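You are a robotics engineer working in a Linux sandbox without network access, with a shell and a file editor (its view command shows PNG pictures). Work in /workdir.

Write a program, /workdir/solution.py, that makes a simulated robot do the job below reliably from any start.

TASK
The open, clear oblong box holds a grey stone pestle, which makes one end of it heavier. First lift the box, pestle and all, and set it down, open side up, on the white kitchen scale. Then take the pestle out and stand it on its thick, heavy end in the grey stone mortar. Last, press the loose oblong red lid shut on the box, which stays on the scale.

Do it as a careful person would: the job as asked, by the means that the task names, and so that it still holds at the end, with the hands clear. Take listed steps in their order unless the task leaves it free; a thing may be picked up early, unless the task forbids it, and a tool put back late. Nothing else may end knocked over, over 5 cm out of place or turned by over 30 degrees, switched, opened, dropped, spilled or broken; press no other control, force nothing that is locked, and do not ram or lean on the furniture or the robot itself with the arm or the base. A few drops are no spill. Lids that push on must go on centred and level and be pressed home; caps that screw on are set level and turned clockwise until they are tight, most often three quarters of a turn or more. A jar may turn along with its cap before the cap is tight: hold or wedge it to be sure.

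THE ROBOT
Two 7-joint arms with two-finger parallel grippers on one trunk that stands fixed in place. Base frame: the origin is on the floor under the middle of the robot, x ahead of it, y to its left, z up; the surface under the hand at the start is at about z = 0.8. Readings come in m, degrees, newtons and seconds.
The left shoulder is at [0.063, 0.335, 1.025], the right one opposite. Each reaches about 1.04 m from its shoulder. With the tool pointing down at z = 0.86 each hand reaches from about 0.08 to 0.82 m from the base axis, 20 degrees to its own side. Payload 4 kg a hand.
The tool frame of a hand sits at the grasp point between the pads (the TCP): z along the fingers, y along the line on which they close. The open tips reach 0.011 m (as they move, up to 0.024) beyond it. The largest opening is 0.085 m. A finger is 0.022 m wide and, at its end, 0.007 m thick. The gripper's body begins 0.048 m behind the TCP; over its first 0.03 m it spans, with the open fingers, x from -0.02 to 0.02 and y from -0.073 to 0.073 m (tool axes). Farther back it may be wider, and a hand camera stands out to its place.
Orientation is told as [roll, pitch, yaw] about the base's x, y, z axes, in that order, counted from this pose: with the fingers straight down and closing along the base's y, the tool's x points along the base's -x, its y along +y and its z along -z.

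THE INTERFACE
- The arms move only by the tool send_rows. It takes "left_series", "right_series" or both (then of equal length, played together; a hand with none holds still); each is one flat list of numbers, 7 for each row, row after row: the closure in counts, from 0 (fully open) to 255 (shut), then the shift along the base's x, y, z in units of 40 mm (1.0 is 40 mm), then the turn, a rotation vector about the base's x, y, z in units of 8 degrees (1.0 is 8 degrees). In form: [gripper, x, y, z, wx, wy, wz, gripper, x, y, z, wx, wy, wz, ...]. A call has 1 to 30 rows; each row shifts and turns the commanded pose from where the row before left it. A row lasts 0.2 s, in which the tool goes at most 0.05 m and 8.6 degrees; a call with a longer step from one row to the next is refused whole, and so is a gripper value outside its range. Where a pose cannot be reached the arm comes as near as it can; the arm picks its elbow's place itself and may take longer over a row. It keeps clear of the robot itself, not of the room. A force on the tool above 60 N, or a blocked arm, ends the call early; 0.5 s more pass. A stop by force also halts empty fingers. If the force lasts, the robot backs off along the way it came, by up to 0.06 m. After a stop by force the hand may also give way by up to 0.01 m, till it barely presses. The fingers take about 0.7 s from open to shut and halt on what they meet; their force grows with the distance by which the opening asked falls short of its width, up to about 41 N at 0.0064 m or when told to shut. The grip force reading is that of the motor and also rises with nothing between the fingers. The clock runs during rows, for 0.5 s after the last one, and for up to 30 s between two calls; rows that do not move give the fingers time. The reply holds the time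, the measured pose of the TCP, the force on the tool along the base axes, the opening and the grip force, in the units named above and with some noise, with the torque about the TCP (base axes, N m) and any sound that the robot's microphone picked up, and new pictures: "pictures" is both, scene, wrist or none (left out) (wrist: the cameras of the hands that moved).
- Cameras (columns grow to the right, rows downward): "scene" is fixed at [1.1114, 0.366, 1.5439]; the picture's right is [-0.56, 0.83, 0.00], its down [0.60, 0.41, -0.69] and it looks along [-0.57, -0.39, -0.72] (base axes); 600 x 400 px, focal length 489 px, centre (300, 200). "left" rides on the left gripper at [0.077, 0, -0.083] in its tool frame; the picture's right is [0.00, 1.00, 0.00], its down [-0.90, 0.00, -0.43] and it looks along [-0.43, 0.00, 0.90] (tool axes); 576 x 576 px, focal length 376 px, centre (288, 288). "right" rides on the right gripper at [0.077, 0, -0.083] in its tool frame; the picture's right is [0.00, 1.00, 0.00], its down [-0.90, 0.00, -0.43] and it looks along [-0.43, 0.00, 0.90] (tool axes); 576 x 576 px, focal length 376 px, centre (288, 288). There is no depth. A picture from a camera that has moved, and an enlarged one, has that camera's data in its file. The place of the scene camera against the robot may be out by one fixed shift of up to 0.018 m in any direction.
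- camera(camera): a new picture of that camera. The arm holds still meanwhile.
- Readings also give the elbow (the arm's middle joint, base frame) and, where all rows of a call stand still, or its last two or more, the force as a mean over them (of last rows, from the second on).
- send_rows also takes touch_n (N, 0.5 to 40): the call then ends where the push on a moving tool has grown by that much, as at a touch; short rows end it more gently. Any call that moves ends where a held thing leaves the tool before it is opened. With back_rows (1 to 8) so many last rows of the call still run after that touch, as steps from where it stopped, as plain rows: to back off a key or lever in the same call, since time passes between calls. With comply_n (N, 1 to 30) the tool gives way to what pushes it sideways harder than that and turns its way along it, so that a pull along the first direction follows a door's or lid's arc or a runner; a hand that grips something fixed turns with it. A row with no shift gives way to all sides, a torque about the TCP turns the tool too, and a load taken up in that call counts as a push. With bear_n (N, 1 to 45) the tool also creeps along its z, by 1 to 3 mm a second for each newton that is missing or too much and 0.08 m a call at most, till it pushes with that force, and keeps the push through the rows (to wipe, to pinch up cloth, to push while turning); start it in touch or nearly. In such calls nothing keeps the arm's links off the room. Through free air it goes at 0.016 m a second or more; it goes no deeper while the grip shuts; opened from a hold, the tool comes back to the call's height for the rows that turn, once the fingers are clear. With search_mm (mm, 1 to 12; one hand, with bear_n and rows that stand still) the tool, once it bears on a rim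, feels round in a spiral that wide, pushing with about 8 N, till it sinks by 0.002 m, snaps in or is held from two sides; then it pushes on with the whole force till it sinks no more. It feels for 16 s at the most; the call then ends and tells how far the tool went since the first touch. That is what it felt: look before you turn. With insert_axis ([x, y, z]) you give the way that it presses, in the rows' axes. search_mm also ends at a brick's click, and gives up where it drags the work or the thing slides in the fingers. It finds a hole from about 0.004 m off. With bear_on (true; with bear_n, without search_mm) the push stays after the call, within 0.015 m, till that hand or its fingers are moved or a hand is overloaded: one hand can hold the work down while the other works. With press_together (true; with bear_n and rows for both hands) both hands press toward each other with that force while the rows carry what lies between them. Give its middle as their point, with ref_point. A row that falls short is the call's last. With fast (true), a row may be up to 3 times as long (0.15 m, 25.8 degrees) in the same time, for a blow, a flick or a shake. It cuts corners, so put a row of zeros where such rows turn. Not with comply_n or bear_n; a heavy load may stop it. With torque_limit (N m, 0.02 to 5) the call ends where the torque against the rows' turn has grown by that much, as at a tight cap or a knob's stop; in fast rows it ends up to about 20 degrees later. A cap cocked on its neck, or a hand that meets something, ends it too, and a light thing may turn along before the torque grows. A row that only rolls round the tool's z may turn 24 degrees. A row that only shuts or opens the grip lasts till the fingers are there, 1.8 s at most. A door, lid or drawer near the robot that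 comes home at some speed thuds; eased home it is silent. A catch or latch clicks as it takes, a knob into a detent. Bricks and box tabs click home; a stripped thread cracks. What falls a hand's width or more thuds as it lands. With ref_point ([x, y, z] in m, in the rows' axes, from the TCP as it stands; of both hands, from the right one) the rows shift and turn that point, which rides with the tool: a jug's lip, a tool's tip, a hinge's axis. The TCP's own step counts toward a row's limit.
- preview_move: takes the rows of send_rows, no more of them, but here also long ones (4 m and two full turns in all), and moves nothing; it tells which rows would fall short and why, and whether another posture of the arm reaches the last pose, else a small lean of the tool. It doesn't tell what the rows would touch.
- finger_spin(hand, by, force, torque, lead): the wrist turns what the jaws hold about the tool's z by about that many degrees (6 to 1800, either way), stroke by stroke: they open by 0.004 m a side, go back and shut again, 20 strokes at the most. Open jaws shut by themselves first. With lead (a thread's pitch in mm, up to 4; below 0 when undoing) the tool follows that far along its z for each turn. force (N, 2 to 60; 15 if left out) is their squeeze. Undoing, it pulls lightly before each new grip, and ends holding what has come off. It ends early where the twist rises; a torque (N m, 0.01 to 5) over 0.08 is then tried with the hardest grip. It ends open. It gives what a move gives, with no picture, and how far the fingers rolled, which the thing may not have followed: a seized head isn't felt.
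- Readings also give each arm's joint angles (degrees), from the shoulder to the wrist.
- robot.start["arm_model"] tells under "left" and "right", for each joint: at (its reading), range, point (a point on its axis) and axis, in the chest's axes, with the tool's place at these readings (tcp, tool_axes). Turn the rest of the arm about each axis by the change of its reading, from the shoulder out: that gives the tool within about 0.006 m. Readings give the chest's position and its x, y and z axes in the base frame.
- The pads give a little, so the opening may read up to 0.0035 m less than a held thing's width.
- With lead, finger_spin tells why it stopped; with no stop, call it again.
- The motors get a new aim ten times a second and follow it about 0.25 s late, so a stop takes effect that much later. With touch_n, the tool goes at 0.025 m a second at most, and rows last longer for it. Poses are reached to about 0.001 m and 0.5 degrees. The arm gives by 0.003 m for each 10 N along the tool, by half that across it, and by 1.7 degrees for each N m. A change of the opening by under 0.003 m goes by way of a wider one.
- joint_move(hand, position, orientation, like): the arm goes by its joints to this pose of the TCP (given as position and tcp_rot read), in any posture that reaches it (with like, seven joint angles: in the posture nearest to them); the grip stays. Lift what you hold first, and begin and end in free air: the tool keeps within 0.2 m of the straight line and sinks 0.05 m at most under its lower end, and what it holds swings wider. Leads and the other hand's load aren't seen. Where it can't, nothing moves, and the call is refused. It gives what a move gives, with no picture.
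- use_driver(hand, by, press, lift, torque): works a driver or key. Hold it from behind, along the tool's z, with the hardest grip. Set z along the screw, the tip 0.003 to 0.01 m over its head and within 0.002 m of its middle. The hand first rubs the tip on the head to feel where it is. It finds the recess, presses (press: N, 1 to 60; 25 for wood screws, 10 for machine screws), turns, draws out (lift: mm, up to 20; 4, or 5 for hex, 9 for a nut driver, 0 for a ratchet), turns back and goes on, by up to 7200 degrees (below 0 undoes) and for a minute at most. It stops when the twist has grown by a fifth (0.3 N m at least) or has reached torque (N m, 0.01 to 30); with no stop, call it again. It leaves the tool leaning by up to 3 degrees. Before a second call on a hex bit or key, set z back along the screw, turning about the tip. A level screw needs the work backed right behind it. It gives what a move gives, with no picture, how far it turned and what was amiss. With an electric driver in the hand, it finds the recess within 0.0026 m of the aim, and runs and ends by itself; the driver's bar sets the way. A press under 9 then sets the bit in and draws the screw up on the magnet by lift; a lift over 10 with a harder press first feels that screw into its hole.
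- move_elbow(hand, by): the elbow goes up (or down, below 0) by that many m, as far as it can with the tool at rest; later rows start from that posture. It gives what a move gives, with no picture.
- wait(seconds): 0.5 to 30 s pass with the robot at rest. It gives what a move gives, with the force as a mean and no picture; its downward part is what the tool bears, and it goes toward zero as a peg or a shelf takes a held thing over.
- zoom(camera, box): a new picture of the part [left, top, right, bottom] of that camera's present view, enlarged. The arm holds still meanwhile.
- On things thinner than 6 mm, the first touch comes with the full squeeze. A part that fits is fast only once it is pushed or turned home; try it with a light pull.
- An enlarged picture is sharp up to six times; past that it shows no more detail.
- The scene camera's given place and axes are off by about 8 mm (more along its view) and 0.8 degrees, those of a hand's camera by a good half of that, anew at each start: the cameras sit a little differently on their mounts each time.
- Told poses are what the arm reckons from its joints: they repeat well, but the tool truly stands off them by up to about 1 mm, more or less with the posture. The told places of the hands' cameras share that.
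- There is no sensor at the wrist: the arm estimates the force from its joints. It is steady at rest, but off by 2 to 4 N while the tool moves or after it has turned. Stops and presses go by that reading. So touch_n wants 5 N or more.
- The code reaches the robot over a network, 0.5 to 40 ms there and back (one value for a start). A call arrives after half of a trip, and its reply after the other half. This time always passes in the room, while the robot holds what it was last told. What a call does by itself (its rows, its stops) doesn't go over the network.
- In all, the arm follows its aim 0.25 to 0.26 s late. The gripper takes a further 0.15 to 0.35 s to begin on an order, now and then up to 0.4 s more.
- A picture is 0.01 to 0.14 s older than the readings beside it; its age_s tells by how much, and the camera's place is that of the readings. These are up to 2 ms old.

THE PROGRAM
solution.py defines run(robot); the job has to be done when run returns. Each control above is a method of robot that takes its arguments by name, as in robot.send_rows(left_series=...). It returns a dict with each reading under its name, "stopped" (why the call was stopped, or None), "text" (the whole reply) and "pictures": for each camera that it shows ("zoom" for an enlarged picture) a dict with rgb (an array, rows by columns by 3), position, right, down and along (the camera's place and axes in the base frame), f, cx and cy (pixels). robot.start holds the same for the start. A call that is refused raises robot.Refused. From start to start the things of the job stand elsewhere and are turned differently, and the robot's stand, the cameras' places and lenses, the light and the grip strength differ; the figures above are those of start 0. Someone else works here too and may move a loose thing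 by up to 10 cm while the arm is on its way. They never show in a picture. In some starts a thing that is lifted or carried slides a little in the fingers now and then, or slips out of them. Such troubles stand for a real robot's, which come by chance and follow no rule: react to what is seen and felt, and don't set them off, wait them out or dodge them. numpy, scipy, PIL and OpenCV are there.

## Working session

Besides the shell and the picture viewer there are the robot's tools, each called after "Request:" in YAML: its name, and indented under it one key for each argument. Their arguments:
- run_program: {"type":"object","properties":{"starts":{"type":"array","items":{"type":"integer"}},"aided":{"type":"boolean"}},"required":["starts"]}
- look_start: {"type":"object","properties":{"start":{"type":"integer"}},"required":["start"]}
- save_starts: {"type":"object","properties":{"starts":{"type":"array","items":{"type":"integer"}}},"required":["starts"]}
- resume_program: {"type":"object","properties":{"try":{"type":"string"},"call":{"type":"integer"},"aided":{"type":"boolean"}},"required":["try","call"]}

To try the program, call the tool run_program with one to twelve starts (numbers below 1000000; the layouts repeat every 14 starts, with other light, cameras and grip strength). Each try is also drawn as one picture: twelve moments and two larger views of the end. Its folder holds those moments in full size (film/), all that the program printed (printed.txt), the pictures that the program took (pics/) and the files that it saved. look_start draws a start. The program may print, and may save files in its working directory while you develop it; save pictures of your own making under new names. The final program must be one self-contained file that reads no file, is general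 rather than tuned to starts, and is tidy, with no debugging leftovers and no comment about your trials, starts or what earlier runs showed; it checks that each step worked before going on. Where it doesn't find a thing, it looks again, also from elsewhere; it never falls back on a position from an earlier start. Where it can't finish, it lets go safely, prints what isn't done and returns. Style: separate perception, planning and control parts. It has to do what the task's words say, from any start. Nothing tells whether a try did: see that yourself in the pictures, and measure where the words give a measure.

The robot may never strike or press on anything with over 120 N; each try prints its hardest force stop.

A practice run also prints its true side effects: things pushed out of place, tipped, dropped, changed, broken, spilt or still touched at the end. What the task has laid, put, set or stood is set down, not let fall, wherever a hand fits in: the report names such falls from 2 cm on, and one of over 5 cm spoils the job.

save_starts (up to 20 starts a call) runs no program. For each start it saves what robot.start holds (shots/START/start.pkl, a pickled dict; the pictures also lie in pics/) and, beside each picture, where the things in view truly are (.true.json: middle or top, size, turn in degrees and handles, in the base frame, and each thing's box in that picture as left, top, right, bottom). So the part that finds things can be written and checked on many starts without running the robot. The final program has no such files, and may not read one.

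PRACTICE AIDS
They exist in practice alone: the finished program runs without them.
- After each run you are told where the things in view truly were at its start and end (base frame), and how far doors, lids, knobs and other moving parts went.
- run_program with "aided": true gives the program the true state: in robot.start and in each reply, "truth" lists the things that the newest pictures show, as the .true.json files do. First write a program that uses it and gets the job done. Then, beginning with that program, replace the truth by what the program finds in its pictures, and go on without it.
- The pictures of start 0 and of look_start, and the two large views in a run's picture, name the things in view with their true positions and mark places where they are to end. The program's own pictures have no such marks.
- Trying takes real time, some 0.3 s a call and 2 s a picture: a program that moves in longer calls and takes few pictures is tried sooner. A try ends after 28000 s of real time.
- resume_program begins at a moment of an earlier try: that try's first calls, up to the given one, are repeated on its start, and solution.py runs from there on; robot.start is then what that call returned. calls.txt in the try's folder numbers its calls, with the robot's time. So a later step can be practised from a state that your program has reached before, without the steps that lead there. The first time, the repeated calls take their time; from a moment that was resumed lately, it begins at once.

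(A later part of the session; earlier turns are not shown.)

```bash
cd /workdir && ls && wc -l solution.py src/*.py
```

```text
__pycache__
body.py
build.sh
kin.py
lib0.py
mont.py
pics
rep.sh
runs
shots
solution.py
src
st11.py
start0
tmp
  1579 solution.py
   103 src/a_common.py
   143 src/b1_views.py
   177 src/b2_stereo.py
   113 src/b3_outlines.py
    75 src/b4_rim.py
   212 src/c2_paths.py
   137 src/c_planning.py
   146 src/d_control.py
   163 src/dev_collect.py
    63 src/dev_log.py
     2 src/dev_model.py
   149 src/e1_workplace.py
   261 src/e2_job.py
  3323 total
```

```bash
cd /workdir && cat src/e2_job.py
```

```text
HOLDS = {"box": (0.004, 0.012), "pestle": (0.015, 0.04), "lid": (0.009, 0.015)}


def check_hold(hand, name):
    thinnest, thickest = HOLDS[name]
    if not thinnest < hand.width < thickest:
        raise Trouble(f"the {name} is not firmly in the fingers (opening {hand.width:.4f} m)")


def put_back(hand, pick, lifted, posture=None):
    """Sets down what the hand still holds, if it can then where it was picked up, and lets go."""
    if hand.width > 0.004 and level_gap(hand.pose, pick) > 0.015:
        try:
            hand.move(raised(hand.aimed, max(0, lifted[2, 3] - hand.aimed[2, 3])), slack=0.03)
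            if posture is not None:
                hand.go(posture, 0)
            hand.move(lifted, speed=0.12)
        except Trouble as trouble:
            print(f"Putting back: {trouble}")
    if hand.width > 0.004:
        hand.feel(raised(hand.aimed, pick[2, 3] - hand.aimed[2, 3]), 9)
    hand.grip(hand.width + 0.016)


class Job:
    """The steps of the job. Each looks first, and returns True if it sees that it is done."""

    def __init__(self, robot):
        self.place = Workplace(robot)
        self.things = self.place.things
        self.lid_home = None
        self.nudges = 0
        self.pressed = False

    def get_bearings(self):
        self.place.glance()
        self.place.locate("scale")
        self.place.locate("mortar")
        return True

    def box_onto_scale(self):
        box = self.place.locate("box")
        self.things.setdefault("pestle", box)
        pestle = self.place.locate("pestle")
        if on_scale(box, self.things["scale"]):
            return True
        self.carry_box(box, pestle)
        return False

    def carry_box(self, box, pestle):
        place = self.place
        scale = place.locate("scale")
        laden = level_gap(pestle, box) < 0.05
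        load = pestle if laden else box
        options, costs = box_options(place.hands, box, load, scale, self.things["mortar"],
                                     place.obstacles("mortar"), place.floor)
        paths = [box_path(box, spot, box_grip(box, load, flip), place.floor) for spot, flip in options]
        route = best_route(place.hands, paths, laden * costs + crowding(paths, place.obstacles("mortar")))
        place.check_camera(route.hand)
        hand = place.take_up(route)
        spot, flip = options[route.index]
        grip = box_grip(box, load, flip)

        seen = find_box([hand.view()], box, 0.02, scale)
        if seen is None or level_gap(seen, box) > 0.01:
            raise Trouble("the box is not where it was")
        pick, lifted, over, down = box_path(like(seen, box), spot, grip, place.floor)[2:6]
        hand.grip(0.022)
        hand.move(lifted)
        if hand.feel(pick, 8) and apart(hand.pose, pick)[0] > 0.01:
            raise Trouble("the fingers met something on their way down the box's wall")
        try:
            hand.grip(0)
            check_hold(hand, "box")
            firm = hand.width
            hand.move(lifted, speed=0.1)
            check_hold(hand, "box")
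            if hand.width > firm + 0.0012:
                raise Trouble("the box has tilted in the fingers")
            hand.move(over, speed=0.15)
            hand.feel(raised(down, -0.002), 14)
        except Trouble:
            put_back(hand, pick, lifted)
            raise
        hand.grip(0.022)
        self.things["box"] = spot
        if laden:
            self.things["pestle"] = spot @ np.linalg.inv(box) @ pestle

    def pestle_into_mortar(self):
        place = self.place
        mortar, pestle = place.locate("mortar"), place.locate("pestle")
        if stands_in(pestle, mortar):
            return True
        grips = pestle_grips(pestle)
        picks = [pestle_pick_path(pestle @ grip, place.floor) for grip in grips]
        stands = pestle_stand_paths(grips[0], mortar, place.floor)
        obstacles = place.obstacles("mortar")
        stand_costs = crowding(stands, obstacles)
        route = best_route(place.hands, picks, crowding(picks, obstacles), then=(stands, stand_costs))
        hand = place.take_up(route)
        _, facing, pick, lifted = picks[route.index]
        hand.grip(0.043)
        hand.move(facing, pick @ shift(z=-0.035))
        if hand.feel(pick, 8) and apart(hand.pose, pick)[0] > 0.008:
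            hand.move(facing)
            raise Trouble("the fingers met something on their way to the pestle")
        posture = None
        try:
            hand.grip(0)
            check_hold(hand, "pestle")
            hand.move(lifted, speed=0.15)
            check_hold(hand, "pestle")
            posture = hand.posture
            route = best_route([hand], stands, stand_costs)
            hand.go(route.posture, place.floor)
            check_hold(hand, "pestle")
            _, over, down, _, _ = stands[route.index]
            hand.move(over, speed=0.12)
            touched = hand.feel(raised(down, -0.015), 9)
            check_hold(hand, "pestle")
            if not touched or hand.pose[2, 3] > down[2, 3] + 0.04:
                raise Trouble("the pestle did not come down on the mortar's floor")
        except Trouble:
            put_back(hand, pick, lifted, posture)
            raise
        hand.grip(hand.width + 0.008)
        hand.grip(0.055)
        self.things["pestle"] = down @ np.linalg.inv(grips[0])
        hand.move(hand.aimed @ shift(z=-0.09), speed=0.07, slack=0.03)
        return False

    def lid_onto_box(self):
        place = self.place
        lid, box = place.locate("lid"), self.things["box"]
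        if seated(lid, box):
            return True
        if level_gap(lid, box) < 0.04 and lid[2, 3] > box[2, 3] - 0.01:
            if tilt(lid) > 3.5 and self.nudges < 2:
                self.nudges += 1
                self.nudge(lid)
            else:
                self.carry_lid(lid, self.lid_home, onto_box=False)
            return False
        if self.lid_home is None:
            self.lid_home = levelled(lid, place.counter + LID_HEIGHT)
        self.nudges = 0
        box = place.locate("box")
        if on_scale(box, self.things["scale"]):
            self.carry_lid(lid, raised(box, LID_ON_RIM), onto_box=True)
        else:
            self.carry_box(box, self.things["pestle"])
        return False

    def carry_lid(self, lid, seat, onto_box):
        place = self.place
        if tilt(lid) < 3.5 and abs(lid[2, 3] - place.counter - LID_HEIGHT) < 0.004:
            lid = levelled(lid, place.counter + LID_HEIGHT)
        way_to = hooking_on if onto_box else lambda seat: [raised(seat, 0.1), seat]
        options, paths, costs = lid_options(lid, seat, way_to, place.obstacles("mortar", "pestle"),
                                            place.obstacles("box"), place.floor)
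        route = best_route(place.hands, paths, costs)
        place.check_camera(route.hand)
        hand = place.take_up(route)
        lid, seat, grip = options[route.index]
        see_seat, see_lid = paths[route.index][1:3]

        if onto_box:
            views = []
            for step in (-0.015, 0.015):
                hand.move(see_seat @ shift(y=step))
                views.append(hand.view())
            box = find_box(views, raised(seat, -LID_ON_RIM), 0.02, self.things["scale"])
            if box is None or level_gap(box, seat) > 0.01:
                raise Trouble("the box is not where it was")
            self.things["box"] = box
            seat = raised(like(box, seat), LID_ON_RIM)
        hand.grip(0.024)
        hand.move(see_lid)
        lid = follow_lid(hand.view(), lid)
        if lid is None:
            raise Trouble("the lid is not where it was")
        pick, lifted, over, *way = lid_path(lid, way_to(seat), grip, place.floor)[3:-1]
        hand.move(raised(pick, 0.014))
        hand.feel(raised(pick, -0.002), 6)
        try:
            hand.grip(0)
            check_hold(hand, "lid")
            hand.move(lifted, over)
            check_hold(hand, "lid")
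        except Trouble:
            put_back(hand, pick, lifted)
            raise
        self.things["lid"] = seat
        hand.feel(way, 10)
        hand.view()
        hand.grip(0.02)

    def nudge(self, lid):
        paths = nudge_paths(lid, self.place.floor)
        route = best_route(self.place.hands, paths, np.resize([0, 0.5, 0.5], len(paths)))
        hand = self.place.take_up(route)
        _, start, end = paths[route.index]
        hand.grip(0)
        hand.move(raised(start, 0.035))
        hand.feel(start, 6)
        hand.follow([end], 0.015)
        hand.move(start)

    def press_lid(self):
        place = self.place
        if not self.lid_onto_box():
            self.pressed = False
            return False
        lid = self.things["lid"]
        if self.pressed:
            if level_gap(lid, pan(self.things["scale"])) > 0.04:
                raise Trouble("the box has slid toward the scale's edge")
            return True
        paths = press_paths(lid, place.floor)
        route = best_route(place.hands, paths, crowding(paths, place.obstacles("mortar", "pestle")))
        hand = place.take_up(route)
        touch = paths[route.index][1]
        hand.grip(0)
        hand.move(raised(touch, 0.015))
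        hand.feel(raised(touch, -0.006), 6)
        if apart(hand.pose, touch)[0] < 0.005:
            self.pressed = hand.press(40) > 30 and apart(hand.pose, touch)[0] < 0.01
        return False

    def achieve(self, step, attempts):
        """Repeats a step till it sees that it is done."""
        for _ in range(attempts):
            try:
                if step():
                    return True
            except Trouble as trouble:
                print(f"{step.__name__}: {trouble}")
        return False

    def withdraw(self):
        for hand in self.place.hands:
            try:
                hand.rise(self.place.floor)
            except Trouble as trouble:
                print(f"Withdrawing: {trouble}")


def run(robot):
    job = Job(robot)
    steps = [(job.get_bearings, 2, "finding the scale and the mortar"),
             (job.box_onto_scale, 7, "setting the box on the scale"),
             (job.pestle_into_mortar, 7, "standing the pestle in the mortar"),
             (job.press_lid, 9, "pressing the lid shut on the box"),
             (job.pestle_into_mortar, 4, "seeing that the pestle still stands")]
    while steps and job.achieve(*steps[0][:2]):
        steps.pop(0)
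    job.withdraw()
    print("Not done: " + "; ".join(step[2] for step in steps) if steps else "The job is done.")
```

```bash
cd /workdir && cat src/d_control.py src/e1_workplace.py
```

```text
# ======================================================================================
# Control
# ======================================================================================

FULL_OPENING = 0.0853


class Link:
    """The robot and its latest readings."""

    def __init__(self, robot):
        self.robot = robot
        self.readings = dict(robot.start)

    def call(self, name, **arguments):
        try:
            reply = getattr(self.robot, name)(**arguments)
        except self.robot.Refused as refusal:
            raise Trouble(f"{name} was refused: {refusal}") from refusal
        self.readings.update(reply)
        return reply


class Hand:
    """One arm with its gripper and its camera."""

    def __init__(self, link, side):
        self.link, self.side = link, side
        self.arm = Arm(link.robot.start, side)
        self.closure = 0
        self.mount = None
        self.parked = False
        self.aimed = self.pose

    def reading(self, name):
        return np.array(self.link.readings[f"{self.side}_{name}"])

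    @property
    def pose(self):
        return shift(*self.reading("position")) @ spin("xyz", self.reading("tcp_rot")) @ TOOL_DOWN

    @property
    def posture(self):
        return self.reading("joint angles")

    @property
    def width(self):
        return float(self.reading("grip_width"))

    @property
    def handicap(self):
        """What it costs to turn to this hand."""
        return 0.3 * self.parked + 0.3 * (self.mount is None)

    def send(self, rows, **options):
        series = [float(value) for row in rows for value in row]
        return self.link.call("send_rows", **{f"{self.side}_series": series}, **options)

    def grip(self, opening):
        self.closure = round(255 * (1 - min(opening, FULL_OPENING) / FULL_OPENING))
        self.send([[self.closure, 0, 0, 0, 0, 0, 0]])

    def rows(self, poses, speed):
        """Rows through the poses in straight lines, easing into and out of each."""
        rows, start = [], self.aimed
        for end in poses:
            offset, turn = difference(start, end)
            distance, angle = apart(start, end)
            length = max(distance / (0.2 * speed), angle / 8, 1e-6)
            if length > 2:
                count = int(np.ceil(length)) + 1
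                shares = np.r_[0.5, np.ones(count - 2), 0.5]
            else:
                shares = np.ones(int(np.ceil(length)))
            for share in shares / shares.sum():
                rows.append([self.closure, *(share * offset / 0.04), *(share * turn / 8)])
            start = end
        return rows

    def follow(self, poses, speed, **options):
        """Goes through the poses in straight lines; returns why it was stopped, if it was."""
        rows = self.rows(poses, speed)
        for first in range(0, len(rows), 30):
            stopped = self.send(rows[first:first + 30], **options)["stopped"]
            if stopped:
                self.aimed = self.pose
                return stopped
        self.aimed = poses[-1]
        return None

    def move(self, *poses, speed=0.2, slack=0.01):
        """Goes through the poses in free air, and checks that it got there."""
        stopped = self.follow(poses, speed)
        if stopped:
            raise Trouble(f"the {self.side} hand was {stopped}")
        distance, angle = apart(self.pose, poses[-1])
        if distance > slack or angle > 4:
            self.aimed = self.pose
            raise Trouble(f"the {self.side} hand fell {distance:.3f} m, {angle:.0f} degrees short")

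    def feel(self, pose, force):
        """Creeps toward the pose, or through poses; tells whether a touch of that force ended it."""
        return bool(self.follow(np.reshape(pose, (-1, 4, 4)), 0.022, touch_n=force))

    def press(self, force):
        """Bears along the fingers with that force for a moment; gives the force that was felt."""
        self.send([[self.closure, 0, 0, 0, 0, 0, 0]] * 12, bear_n=force)
        self.aimed = self.pose
        return np.linalg.norm(self.reading("wrist_force"))

    def rise(self, floor):
        """Goes straight up till all of the hand is above the floor."""
        goal = overhead(self.aimed, floor)
        if apart(goal, self.aimed)[0] > 0.005 and self.follow([goal], 0.15):
            self.move(goal, speed=0.1, slack=0.05)

    def go(self, posture, floor):
        """Goes to the posture by its joints, with the hand above the floor."""
        self.rise(floor)
        for hop in self.arm.transit(self.posture, posture, floor):
            self.hop(hop)

    def hop(self, posture, splits=2):
        pose = self.arm.forward(posture[None])[0][0]
        angles = Rotation.from_matrix((pose @ TOOL_DOWN)[:3, :3]).as_euler("xyz", degrees=True)
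        try:
            reply = self.link.call("joint_move", hand=self.side, position=pose[:3, 3].tolist(),
                                   orientation=angles.tolist(), like=posture.tolist())
        except Trouble:
            if not splits:
                raise
            self.hop((self.posture + posture) / 2, splits - 1)
            self.hop(posture, splits - 1)
        else:
            self.aimed = self.pose if reply["stopped"] else pose
            if reply["stopped"]:
                raise Trouble(f"the {self.side} hand was stopped: {reply['stopped']}")

    def picture(self):
        self.link.call("wait", seconds=0.5)
        return self.link.call("camera", camera=self.side)["pictures"][self.side]

    def view(self):
        return View(self.picture(), self.mount, self.width)


Sight = namedtuple("Sight", "views cloud target time")


class Workplace:
    """What the robot has seen of the counter, and the looks that keep that up to date."""

    def __init__(self, robot):
        self.link = Link(robot)
        self.hands = [Hand(self.link, side) for side in ("left", "right")]
        self.counter = 0.8
        self.middle = np.array([0.6, 0.0, self.counter])
        self.things = {}
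        self.haunts = []
        self.clutter = np.empty((0, 3))
        self.sight = None

    @property
    def floor(self):
        """The height above which a hand moves freely."""
        return self.counter + 0.2

    def obstacles(self, *names):
        """Points on the tall clutter that was seen, and on these things of the job."""
        points = self.clutter
        for haunt in self.haunts:
            points = points[np.linalg.norm(points[:, :2] - haunt[:2, 3], axis=1) > 0.1]
        shapes = {"box": rim_stretches()[0][:, ::4].reshape(-1, 3),
                  "mortar": oblong(0.125, 0.125, 0.0625),
                  "pestle": np.outer(np.linspace(-0.085, 0.085, 18), [1, 0, 0])}
        return np.vstack([points] + [apply(self.things[name], shapes[name]) for name in names])

    def park(self, hand):
        if not hand.parked:
            hand.go(best_route([hand], parking_paths(hand.arm)).posture, self.floor)
            hand.parked = True

    def take_up(self, route):
        """Gets the other hand out of the way and this one to the start of its route."""
        for other in self.hands:
            if other is not route.hand:
                self.park(other)
        route.hand.parked = False
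        route.hand.go(route.posture, self.floor)
        return route.hand

    def glance(self):
        """Notes where the fixed camera shows the lid and the scale, roughly."""
        for _ in range(2):
            views = [View(self.link.call("camera", camera="scene")["pictures"]["scene"])]
            found = {"lid": find_lid(views, self.counter + LID_HEIGHT),
                     "scale": find_scale(views, self.counter)}
            self.things.update({name: pose for name, pose in found.items() if pose is not None})
            if self.things:
                self.middle[:2] = next(iter(self.things.values()))[:2, 3]
                return
            for hand in self.hands:
                self.park(hand)

    def check_camera(self, hand):
        """Finds out, once, how the hand's camera sits on its mount."""
        outward = (self.middle - hand.arm.shoulder) * [1, 1, 0]
        for reach in (0.64, 0.72, 0.55):
            if hand.mount is not None:
                return
            spot = self.middle - unit(outward) * (np.linalg.norm(outward) - reach)
            try:
                paths = calibration_paths(spot)
                route = best_route([hand], paths)
                self.take_up(route).grip(FULL_OPENING)
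                pictures = []
                for pose in paths[route.index]:
                    hand.move(pose)
                    pictures.append(hand.picture())
                hand.mount, self.counter = calibrate(pictures, spot)
            except Trouble as trouble:
                print(f"Checking the {hand.side} camera: {trouble}")
        if hand.mount is None:
            raise Trouble(f"the {hand.side} camera could not be checked")

    def look(self, target, distance, slant=0):
        """Two views of the target from side by side, and the points that they show."""
        last = self.sight
        if (last and last.time == self.link.readings["time"]
                and np.linalg.norm(last.target - np.r_[target, distance]) < 0.04):
            return last
        paths, costs = stereo_paths(target, distance, slant, self.floor)
        route = best_route(self.hands, paths, costs, fresh_camera=2)
        if route.hand.mount is None:
            self.check_camera(route.hand)
            route = best_route([route.hand], paths, costs)
        hand = self.take_up(route)
        if hand.closure:
            hand.grip(FULL_OPENING)
        views = [hand.view()]
        hand.move(paths[route.index][1], slack=0.03)
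        views.append(hand.view())
        cloud = stereo(*views, self.counter, target)
        self.clutter = thinned(np.vstack([self.clutter, tall_points(cloud, self.counter)]), 0.005)
        self.sight = Sight(views, cloud, np.r_[target, distance], self.link.readings["time"])
        return self.sight

    def recognise(self, name, sight, hint, reach):
        if name == "scale":
            return find_scale(sight.views, self.counter)
        if name == "lid":
            return find_lid(sight.views, max(hint[2, 3], self.counter + LID_HEIGHT))
        if name == "mortar":
            return find_mortar(sight.cloud, self.counter)
        if name == "box":
            scale = find_scale(sight.views, self.counter)
            if scale is not None:
                self.things["scale"] = like(scale, self.things["scale"])
            return find_box(sight.views, hint, reach, self.things["scale"])
        return find_pestle(sight.cloud, sight.views[0].pose[:3, 3], hint, reach,
                           find_mortar(sight.cloud, self.counter))

    def search(self, name):
        """Looks from high up where the thing was last seen, then all round that place."""
        centre = self.things[name][:3, 3] if name in self.things else self.middle
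        turns = bearing(centre) + np.array([0, -60, 60, -120, 120, 180])
        for spot in [centre] + [apply(shift(*centre) @ spin("z", turn), [0.2, 0, 0]) for turn in turns]:
            try:
                pose = self.recognise(name, self.look(spot, 0.52), shift(*spot), 0.28)
            except Trouble as trouble:
                print(f"Looking for the {name}: {trouble}")
                continue
            if pose is not None:
                self.things[name] = pose
                return
        raise Trouble(f"the {name} is nowhere in sight")

    def locate(self, name):
        """The thing's pose, from a close look; it is searched for if it is not where it was."""
        for slant in (0, 15, 30):
            if name not in self.things:
                self.search(name)
            hint = self.things[name]
            steep = name == "mortar" or name == "pestle" and hint[2, 0] < -0.6
            pose = self.recognise(name, self.look(hint[:3, 3], 0.31, 35 if steep else slant), hint, 0.11)
            if pose is None:
                self.search(name)
                continue
            self.things[name] = pose
            self.haunts.append(pose)
            if level_gap(pose, hint) < 0.06:
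                return pose
        raise Trouble(f"the {name} does not show clearly")
```

```bash
cd /workdir && cat src/a_common.py src/c_planning.py src/c2_paths.py
```

```text
"""Set the box on the scale, stand the pestle in the mortar, press the lid shut.

Lengths are in metres and angles in degrees. A pose is a 4 x 4 matrix in the base frame.
"""
from collections import namedtuple
from itertools import product

import cv2
import numpy as np
from scipy import ndimage
from scipy.optimize import least_squares
from scipy.spatial import KDTree
from scipy.spatial.transform import Rotation


class Trouble(Exception):
    """A step did not go as planned; the message says what was seen or felt."""


# ======================================================================================
# Geometry
# ======================================================================================

UP = np.array([0.0, 0.0, 1.0])
TOOL_DOWN = np.diag([-1.0, 1.0, -1.0, 1.0])


def shift(x=0.0, y=0.0, z=0.0):
    pose = np.eye(4)
    pose[:3, 3] = x, y, z
    return pose


def spin(axis, degrees):
    pose = np.eye(4)
    pose[:3, :3] = Rotation.from_euler(axis, degrees, degrees=True).as_matrix()
    return pose


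def twist(values):
    """The pose made of a shift and a rotation vector in radians."""
    pose = shift(*values[:3])
    pose[:3, :3] = Rotation.from_rotvec(values[3:]).as_matrix()
    return pose


def aim(heading, lean):
    """The tool pointing down but for a lean toward the heading, its camera behind."""
    return spin("z", heading) @ spin("y", -lean) @ TOOL_DOWN


def raised(pose, height):
    return shift(z=height) @ pose


def apply(pose, points):
    return np.asarray(points) @ pose[:3, :3].T + pose[:3, 3]


def unit(vector):
    return np.asarray(vector) / np.linalg.norm(vector, axis=-1, keepdims=True)


def bearing(vector):
    return np.degrees(np.arctan2(vector[1], vector[0]))


def tilt(pose):
    return np.degrees(np.arccos(np.clip(pose[2, 2], -1, 1)))


def difference(start, end):
    """The shift and the rotation vector (degrees) from one pose to another, in base axes."""
    turn = Rotation.from_matrix(end[..., :3, :3] @ np.swapaxes(start[..., :3, :3], -1, -2))
    return end[..., :3, 3] - start[..., :3, 3], turn.as_rotvec(degrees=True)


def apart(start, end):
    """The distance and the angle between two poses."""
    return tuple(np.linalg.norm(part, axis=-1) for part in difference(start, end))


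def between(start, end, share):
    """The pose that lies this share of the straight way from start to end."""
    offset, turn = difference(start, end)
    pose = start.copy()
    pose[..., :3, 3] += share * offset
    pose[..., :3, :3] = Rotation.from_rotvec(share * turn, degrees=True).as_matrix() @ start[..., :3, :3]
    return pose


def level_gap(first, second):
    """How far apart two poses are, seen from above."""
    return np.linalg.norm(first[:2, 3] - second[:2, 3])


def levelled(pose, height):
    return shift(*pose[:2, 3], height) @ spin("z", bearing(pose[:3, 0]))


def like(pose, other):
    """Of the two poses of an oblong thing that look the same, the one nearer to the other."""
    return pose @ spin("z", 180 * (pose[:3, 0] @ other[:3, 0] < 0))


# ======================================================================================
# Planning
# ======================================================================================

EASY_REACH, FULL_REACH = 0.85, 0.985         # far out the shoulder can hardly lift the arm
CAMERA_IN_TOOL = np.array([0.077, 0.0, -0.083])
SIGHT_IN_TOOL = unit([-0.16, 0.0, 1.0])      # through the part of the picture free of fingers
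HAND_OUTLINE = np.array([[0, 0.05, 0.02], [0, -0.05, 0.02], [0, 0.075, -0.06], [0, -0.075, -0.06],
                         [0.1, 0, -0.08], [-0.055, 0, -0.12], [-0.045, 0, -0.31],
                         [0.045, 0, -0.31]])
HAND_BALLS = np.array([[0, 0.05, -0.065, 0.022], [0, -0.05, -0.065, 0.022], [0.077, 0, -0.095, 0.025]]
                      + [[0, 0, -back, 0.047] for back in (0.125, 0.175, 0.225, 0.275, 0.325)])
FINGER_TIP = 0.0236                          # beyond the grasp point, with the fingers nearly shut


class Arm:
    """The kinematics of one arm. Postures are rows of seven joint angles."""

    def __init__(self, start, side):
        model = start["arm_model"][side]
        chest = shift(*start["chest position"])
        chest[:3, :3] = np.transpose(start["chest axes"])
        self.rest = np.array(model["at"])
        self.limits = np.array(model["range"])
        self.points = apply(chest, model["point"])
        self.axes = unit(np.array(model["axis"]) @ chest[:3, :3].T)
        self.cross = np.cross(np.eye(3), self.axes[:, None, :])
        self.tool = shift(*model["tcp"])
        self.tool[:3, :3] = np.transpose(model["tool_axes"])
        self.tool = chest @ self.tool
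        self.shoulder = self.points[1]

    def forward(self, postures):
        """The tool poses, and a point on each joint and its axis."""
        count = len(postures)
        angles = np.radians(postures - self.rest)[:, :, None, None]
        turns = (np.eye(3) + np.sin(angles) * self.cross
                 + (1 - np.cos(angles)) * (self.cross @ self.cross))
        chain, link = np.tile(np.eye(4), (2, count, 1, 1))
        points, axes = np.empty((2, count, 7, 3))
        for joint, point in enumerate(self.points):
            points[:, joint] = chain[:, :3, :3] @ point + chain[:, :3, 3]
            axes[:, joint] = chain[:, :3, :3] @ self.axes[joint]
            link[:, :3, :3] = turns[:, joint]
            link[:, :3, 3] = point - turns[:, joint] @ point
            chain = chain @ link
        return chain @ self.tool, points, axes

    def solve(self, goals, postures, rounds, free=np.ones(7)):
        """Damped least squares from the postures to the goals; also tells which arrived."""
        for _ in range(rounds):
            tools, points, axes = self.forward(postures)
            offset, turn = difference(tools, goals)
            error = np.hstack([offset, 0.3 * np.radians(turn)])[..., None]
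            rates = np.dstack([np.cross(axes, tools[:, None, :3, 3] - points), 0.3 * axes])
            rates *= free[:, None]
            gram = rates.transpose(0, 2, 1) @ rates + 1e-4 * np.eye(6)
            change = np.degrees(rates @ np.linalg.solve(gram, error))[..., 0]
            postures = postures + change / np.maximum(1, abs(change).max(1, keepdims=True) / 25)
            postures[:, 3] = np.maximum(postures[:, 3], self.limits[3, 0])
        distance, angle = apart(self.forward(postures)[0], goals)
        return postures, (distance < 0.002) & (angle < 1)

    def strain(self, postures):
        """Grows as joints near their stops and as the elbow swings out of the upright plane."""
        margin = np.minimum(postures - self.limits[:, 0], self.limits[:, 1] - postures)
        cost = (np.maximum(0, 1 - margin / 35) ** 2).sum(1) * 3 + (postures[:, 2] / 90) ** 2
        return np.where((margin.min(1) < 5) | (postures[:, 1] > 100), np.inf, cost)

    def track(self, paths, postures):
        """Follows each path of poses in straight lines; gives the worst strain and the end."""
        worst = self.strain(postures)
        postures = postures.copy()
        for leg in range(1, paths.shape[1]):
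            live = np.flatnonzero(np.isfinite(worst))
            if not len(live):
                break
            start, end = paths[live, leg - 1], paths[live, leg]
            distance, angle = apart(start, end)
            steps = int(max(distance.max() / 0.045, angle.max() / 15)) + 1
            for share in np.arange(1, steps + 1) / steps:
                after, arrived = self.solve(between(start, end, share), postures[live], 3)
                hurry = np.maximum(0, abs(after - postures[live]).max(1) / 18 - 1)
                cost = np.where(arrived, self.strain(after) + hurry, np.inf)
                worst[live] = np.maximum(worst[live], cost)
                postures[live] = after
        return worst, postures

    def routes(self, paths, near=None):
        """For each path of poses: its cost, and the best postures at its start and its end."""
        paths = np.asarray(paths)
        seeds = np.array([[0, 45, swivel, 70, roll, bend, 0] for swivel in (-45, -20, 0, 20, 45)
                          for roll, bend in ((0, 60), (0, -40), (90, 45), (-90, 45))], float)
        tiled = np.repeat(paths, len(seeds), axis=0)
        postures = np.tile(seeds, (len(paths), 1))
        outward = tiled[:, 0, :3, 3] - self.shoulder
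        postures[:, 0] = self.axes[0, 2] * bearing(outward.T) - postures[:, 2] / 2
        postures, arrived = self.solve(tiled[:, 0], postures, 18, np.array([1, 1, 0, 1, 1, 1, 1]))
        postures = (postures + 180) % 360 - 180
        cost, ends = np.full(len(tiled), np.inf), postures.copy()
        if arrived.any():
            cost[arrived], ends[arrived] = self.track(tiled[arrived], postures[arrived])
        reach = np.linalg.norm(tiled[:, :, :2, 3] - self.shoulder[:2], axis=2).max(1)
        cost += np.where(reach < FULL_REACH, (np.maximum(0, reach - EASY_REACH) / 0.09) ** 3, np.inf)
        if near is not None:
            cost += abs(postures - near).max(1) / 300
        best = cost.reshape(len(paths), -1).argmin(1) + len(seeds) * np.arange(len(paths))
        return cost[best], postures[best], ends[best]

    def lowest(self, postures):
        """The height of the lowest part of the hand on the way through these postures."""
        way = np.vstack([np.linspace(a, b, 16) for a, b in zip(postures, postures[1:])])
        tools = self.forward(way)[0]
        return (tools[:, 2, :3] @ HAND_OUTLINE.T + tools[:, 2, 3:]).min()

    def transit(self, start, end, floor):
        """Postures from start to end, in short hops that keep the hand above the floor."""
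        floor = min(floor, self.lowest([start, start]), self.lowest([end, end])) - 0.015
        for lift in (0, 8, 16, 24, 32):
            middle = (start + end) / 2 - lift * np.array([0, 1, 0, 0, 0, 0, 0])
            corners = [start, middle, end] if lift else [start, end]
            if self.lowest(corners) > floor:
                break
        else:
            raise Trouble("there is no high way between two postures")
        hops = []
        for a, b in zip(corners, corners[1:]):
            count = int((abs(b - a) / [80, 80, 80, 80, 110, 70, 180]).max()) + 1
            hops += list(np.linspace(a, b, count + 1)[1:])
        return hops


def looking_at(target, distance, tool):
    """The tool's pose, shifted till its camera has the target in clear view."""
    return shift(*(target - apply(tool, CAMERA_IN_TOOL + distance * SIGHT_IN_TOOL))) @ tool


Route = namedtuple("Route", "cost hand index posture")


def best_route(hands, paths, extra=0, then=None, fresh_camera=0):
    """The hand, the path and the first posture that cost least.

    `then` holds paths and their costs, one of which the same hand has to take afterwards;
    `fresh_camera` is the cost of a hand whose camera is not checked yet.
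    """
    best = Route(np.inf, None, None, None)
    for hand in hands:
        costs, postures, _ = hand.arm.routes(paths, hand.posture)
        costs += extra + hand.handicap + fresh_camera * (hand.mount is None)
        if then:
            costs += (hand.arm.routes(then[0])[0] + then[1]).min()
        if costs.min() < best.cost:
            best = Route(costs.min(), hand, costs.argmin(), postures[costs.argmin()])
    if best.hand is None:
        raise Trouble("it is out of reach")
    return best


def crowding(paths, obstacles, balls=HAND_BALLS):
    """For each path, a cost that grows as the balls that ride on it pass close to obstacles."""
    paths = np.asarray(paths)
    starts, ends = paths[:, :-1].reshape(-1, 4, 4), paths[:, 1:].reshape(-1, 4, 4)
    poses = np.array([between(starts, ends, share) for share in np.linspace(0, 1, 6)])
    centres = balls[:, :3] @ np.swapaxes(poses[..., :3, :3], -1, -2) + poses[..., None, :3, 3]
    gaps = KDTree(obstacles).query(centres, distance_upper_bound=0.1)[0] - balls[:, 3]
    gaps = gaps.reshape(6, len(paths), -1, len(balls)).min((0, 2))
    return 4 * (np.maximum(0, 1 - gaps / 0.03) ** 2).sum(1)


def overhead(pose, floor):
    """The pose, raised till all of the hand is above the floor."""
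    return raised(pose, max(0, floor - apply(pose, HAND_OUTLINE)[:, 2].min()))


def parking_paths(arm):
    spot = shift(*arm.shoulder) @ shift(0.2, np.copysign(0.17, arm.shoulder[1]), 0.13)
    return [[spot @ aim(heading, 0)] for heading in range(0, 360, 45)]


def calibration_paths(spot):
    """Views of one spot from different sides and distances."""
    stations = ((0.3, -55, 0, 0), (0.45, 0, 18, 12), (0.31, 0, -18, -12), (0.45, 55, 0, 0))
    return [[looking_at(spot, distance, aim(heading, 0) @ spin("xyz", [roll, 9 + pitch, yaw]))
             for distance, yaw, pitch, roll in stations] for heading in range(0, 360, 30)]


def stereo_paths(target, distance, slant, floor):
    """Pairs of poses side by side that look at the target, best at that slant, and their costs."""
    step = shift(y=0.0075 + distance / 16)
    paths, costs = [], []
    for lean in (0, 15, 30, 45):
        for heading in bearing(target) + np.array([-35, 0, 35] if lean else [0]):
            for turn in range(0, 360, 45):
                pose = looking_at(target, distance, aim(heading, lean) @ spin("yz", [9, turn]))
                pose = overhead(pose, floor)
                paths.append([pose @ np.linalg.inv(step), pose @ step])
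                costs.append(abs(lean - slant) / 30 + 20 * apart(pose, looking_at(target, distance, pose))[0])
    return paths, np.array(costs)


def box_grip(box, pestle, flip):
    """The tool in the box's frame, astride the long wall by the pestle's weight and clear of it."""
    weight, thick_end = apply(np.linalg.inv(box) @ pestle, [[0.014, 0, 0], [0.05, 0, 0]])
    return shift(0.8 * weight[0], -np.copysign(0.041, thick_end[1]), -0.007) @ aim(flip, 0)


def box_path(box, spot, grip, floor):
    """Viewing the box, over it, at it, lifted, over the spot, down on it, and clear again."""
    pick, place = box @ grip, spot @ grip
    lifted = raised(pick, 0.056)
    return [overhead(looking_at(box[:3, 3], 0.24, pick), floor), lifted, pick, lifted,
            raised(place, lifted[2, 3] - place[2, 3]), place, overhead(place, floor)]


def pestle_grips(pestle):
    """The tool in the pestle's frame: from above if it lies, from any side if it is propped up."""
    propped = pestle[2, 0] < -0.6
    hold = shift(-0.035 if propped else -0.005) @ aim(0, 17) @ shift(z=-0.0115)
    return [spin("x", roll) @ hold for roll in (range(0, 360, 20) if propped else [0])]


def pestle_pick_path(pick, floor):
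    """Over the pestle, facing it, at it, and lifted."""
    facing = pick @ shift(z=-0.07)
    return [overhead(facing, floor), facing, pick, overhead(pick, floor + 0.02)]


def pestle_stand_paths(grip, mortar, floor):
    """For each heading: behind the mortar, over it, in it, backed off, and clear again."""
    paths = []
    for heading in bearing(mortar[:3, 3]) + np.arange(105, 256, 5):
        upright = shift(z=PESTLE_HALF - MORTAR_DEPTH) @ spin("z", heading) @ spin("y", 90)
        place = mortar @ upright @ grip
        place[:2, 3] -= 0.008 * unit(place[:2, 2])
        back = place @ shift(z=-0.09)
        paths.append([overhead(back, floor), raised(place, MORTAR_DEPTH + 0.045), place, back,
                      overhead(back, floor)])
    return paths


def box_options(hands, box, pestle, scale, mortar, obstacles, floor):
    """Spots on the scale with ways to grip the box; the costs count the pestle's way out too."""
    grip = pestle_grips(pestle)[0]
    spots = [pan(scale) @ shift(z=BOX_HEIGHT) @ spin("z", yaw) for yaw in range(0, 360, 30)]
    picks = [pestle_pick_path(spot @ np.linalg.inv(box) @ pestle @ grip, floor) for spot in spots]
    stands = pestle_stand_paths(grip, mortar, floor)
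    onward = np.min([hand.arm.routes(picks)[0] + crowding(picks, obstacles) + hand.handicap
                     + (hand.arm.routes(stands)[0] + crowding(stands, obstacles)).min()
                     for hand in hands], axis=0)
    options = [(spot, flip) for spot in spots for flip in (0, 180)]
    return options, np.repeat(np.minimum(onward, 30), 2)


def pan(scale):
    """The middle of the scale's weighing surface, clear of its display and its key."""
    return scale @ shift(0.018)


def lid_grip(heading, lean):
    """The tool in the lid's frame, astride the raised rim of the short end toward x."""
    depth = LID_RECESS - 0.011 * abs(np.sin(np.radians(lean)))
    return shift(0.079, 0, -depth) @ aim(heading, lean) @ shift(z=-FINGER_TIP)


def hooking_on(seat):
    """The lid's way onto the box, which leaves little play.

    Tilted, the lid hooks its far end over the rim and draws that up, then one side likewise;
    so the box is within the lid's skirt when the rest comes down.
    """
    #          along    across   above  roll  pitch
    stages = [(-0.005, -0.0045, 0.042, 7, -7),
              (-0.005, -0.0045, 0.019, 7, -7),
              (0.002, -0.0045, 0.019, 7, -7),
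              (0.002, -0.0045, 0.009, 7, 0),
              (0.002, 0.0025, 0.009, 7, 0),
              (0.001, 0.0015, 0.0, 0, 0)]
    return [seat @ shift(along, across, above - LID_SKIRT) @ spin("xy", angles) @ shift(z=LID_SKIRT)
            for along, across, above, *angles in stages]


def lid_path(lid, way, grip, floor):
    """Over the way's end, viewing that, viewing the lid, at it, lifted, the way, and clear."""
    pick, place = lid @ grip, way[-1] @ grip
    see_place, see_lid = looking_at(way[-1][:3, 3], 0.22, place), looking_at(lid[:3, 3], 0.22, pick)
    lifted = raised(pick, max(way[0][2, 3] - lid[2, 3] - 0.01, 0.035))
    return [overhead(see_place, floor), see_place, see_lid, pick, lifted,
            *(pose @ grip for pose in way), overhead(place, floor)]


def lid_options(lid, seat, way_to, bystanders, box, floor):
    """Ways to take the lid to the seat, as (lid, seat, grip), with their paths and costs.

    The lid and the seat are turned so that x points to the end that is held.
    """
    options, paths, costs = [], [], []
    for lean, heading, end, turn in product((0, -10, 10, -20, 20, -30), (90, 270), (0, 180), (0, 180)):
        start, goal, grip = lid @ spin("z", end), seat @ spin("z", turn), lid_grip(heading, lean)
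        path = lid_path(start, way_to(goal), grip, floor)
        distance, angle = apart(path[4], path[5])
        options.append((start, goal, grip))
        paths.append(path)
        costs.append(abs(lean) / 15 + abs(lean + 9) / 40 + 2 * distance + angle / 90
                     + crowding([path[4:6]], bystanders, lid_balls(grip))[0])
    return options, paths, costs + crowding(paths, np.vstack([bystanders, box]))


def lid_balls(grip):
    """Balls at the corners of the held lid, in the tool's frame."""
    corners = apply(np.linalg.inv(grip), oblong(0.15, 0.078, 0, -0.015)[::8])
    return np.insert(corners, 3, 0.012, axis=1)


def nudge_paths(lid, floor):
    """Pushes with shut fingers on the side of a cocked lid that hangs low."""
    sides = [(spin("z", turn), half) for turn, half in ((0, 0.0856), (90, 0.049), (180, 0.0856), (270, 0.049))]
    turn, half = min(sides, key=lambda side: (lid @ side[0])[2, 0])
    edge = lid @ turn @ shift(half + 0.007, 0, -0.012)
    level = shift(*edge[:3, 3]) @ spin("z", bearing(edge[:3, 0]))
    paths = []
    for heading in (90, 270):
        for lean in (0, -15, 15):
            start, end = (level @ shift(out) @ aim(heading, lean) @ shift(z=-FINGER_TIP)
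                          for out in (0.008, -0.005))
            paths.append([overhead(start, floor), start, end])
    return paths


def press_paths(lid, floor):
    """Down onto the middle of the lid with shut fingers."""
    spot = shift(*lid[:3, 3]) @ shift(z=FINGER_TIP - LID_RECESS)
    poses = [spot @ aim(heading, 0) for heading in range(0, 360, 45)]
    return [[overhead(pose, floor), pose] for pose in poses]


def on_scale(box, scale):
    return level_gap(box, pan(scale)) < 0.025 and abs(box[2, 3] - scale[2, 3] - BOX_HEIGHT) < 0.005


def stands_in(pestle, mortar):
    foot = apply(np.linalg.inv(mortar) @ pestle, [PESTLE_HALF, 0, 0])
    return pestle[2, 0] < -0.97 and np.linalg.norm(foot[:2]) < 0.035 and foot[2] < 0.03 - MORTAR_DEPTH


def seated(lid, box):
    return tilt(lid) < 3.5 and level_gap(lid, box) < 0.03 and abs(lid[2, 3] - box[2, 3] - LID_ON_RIM + 0.001) < 0.004
```

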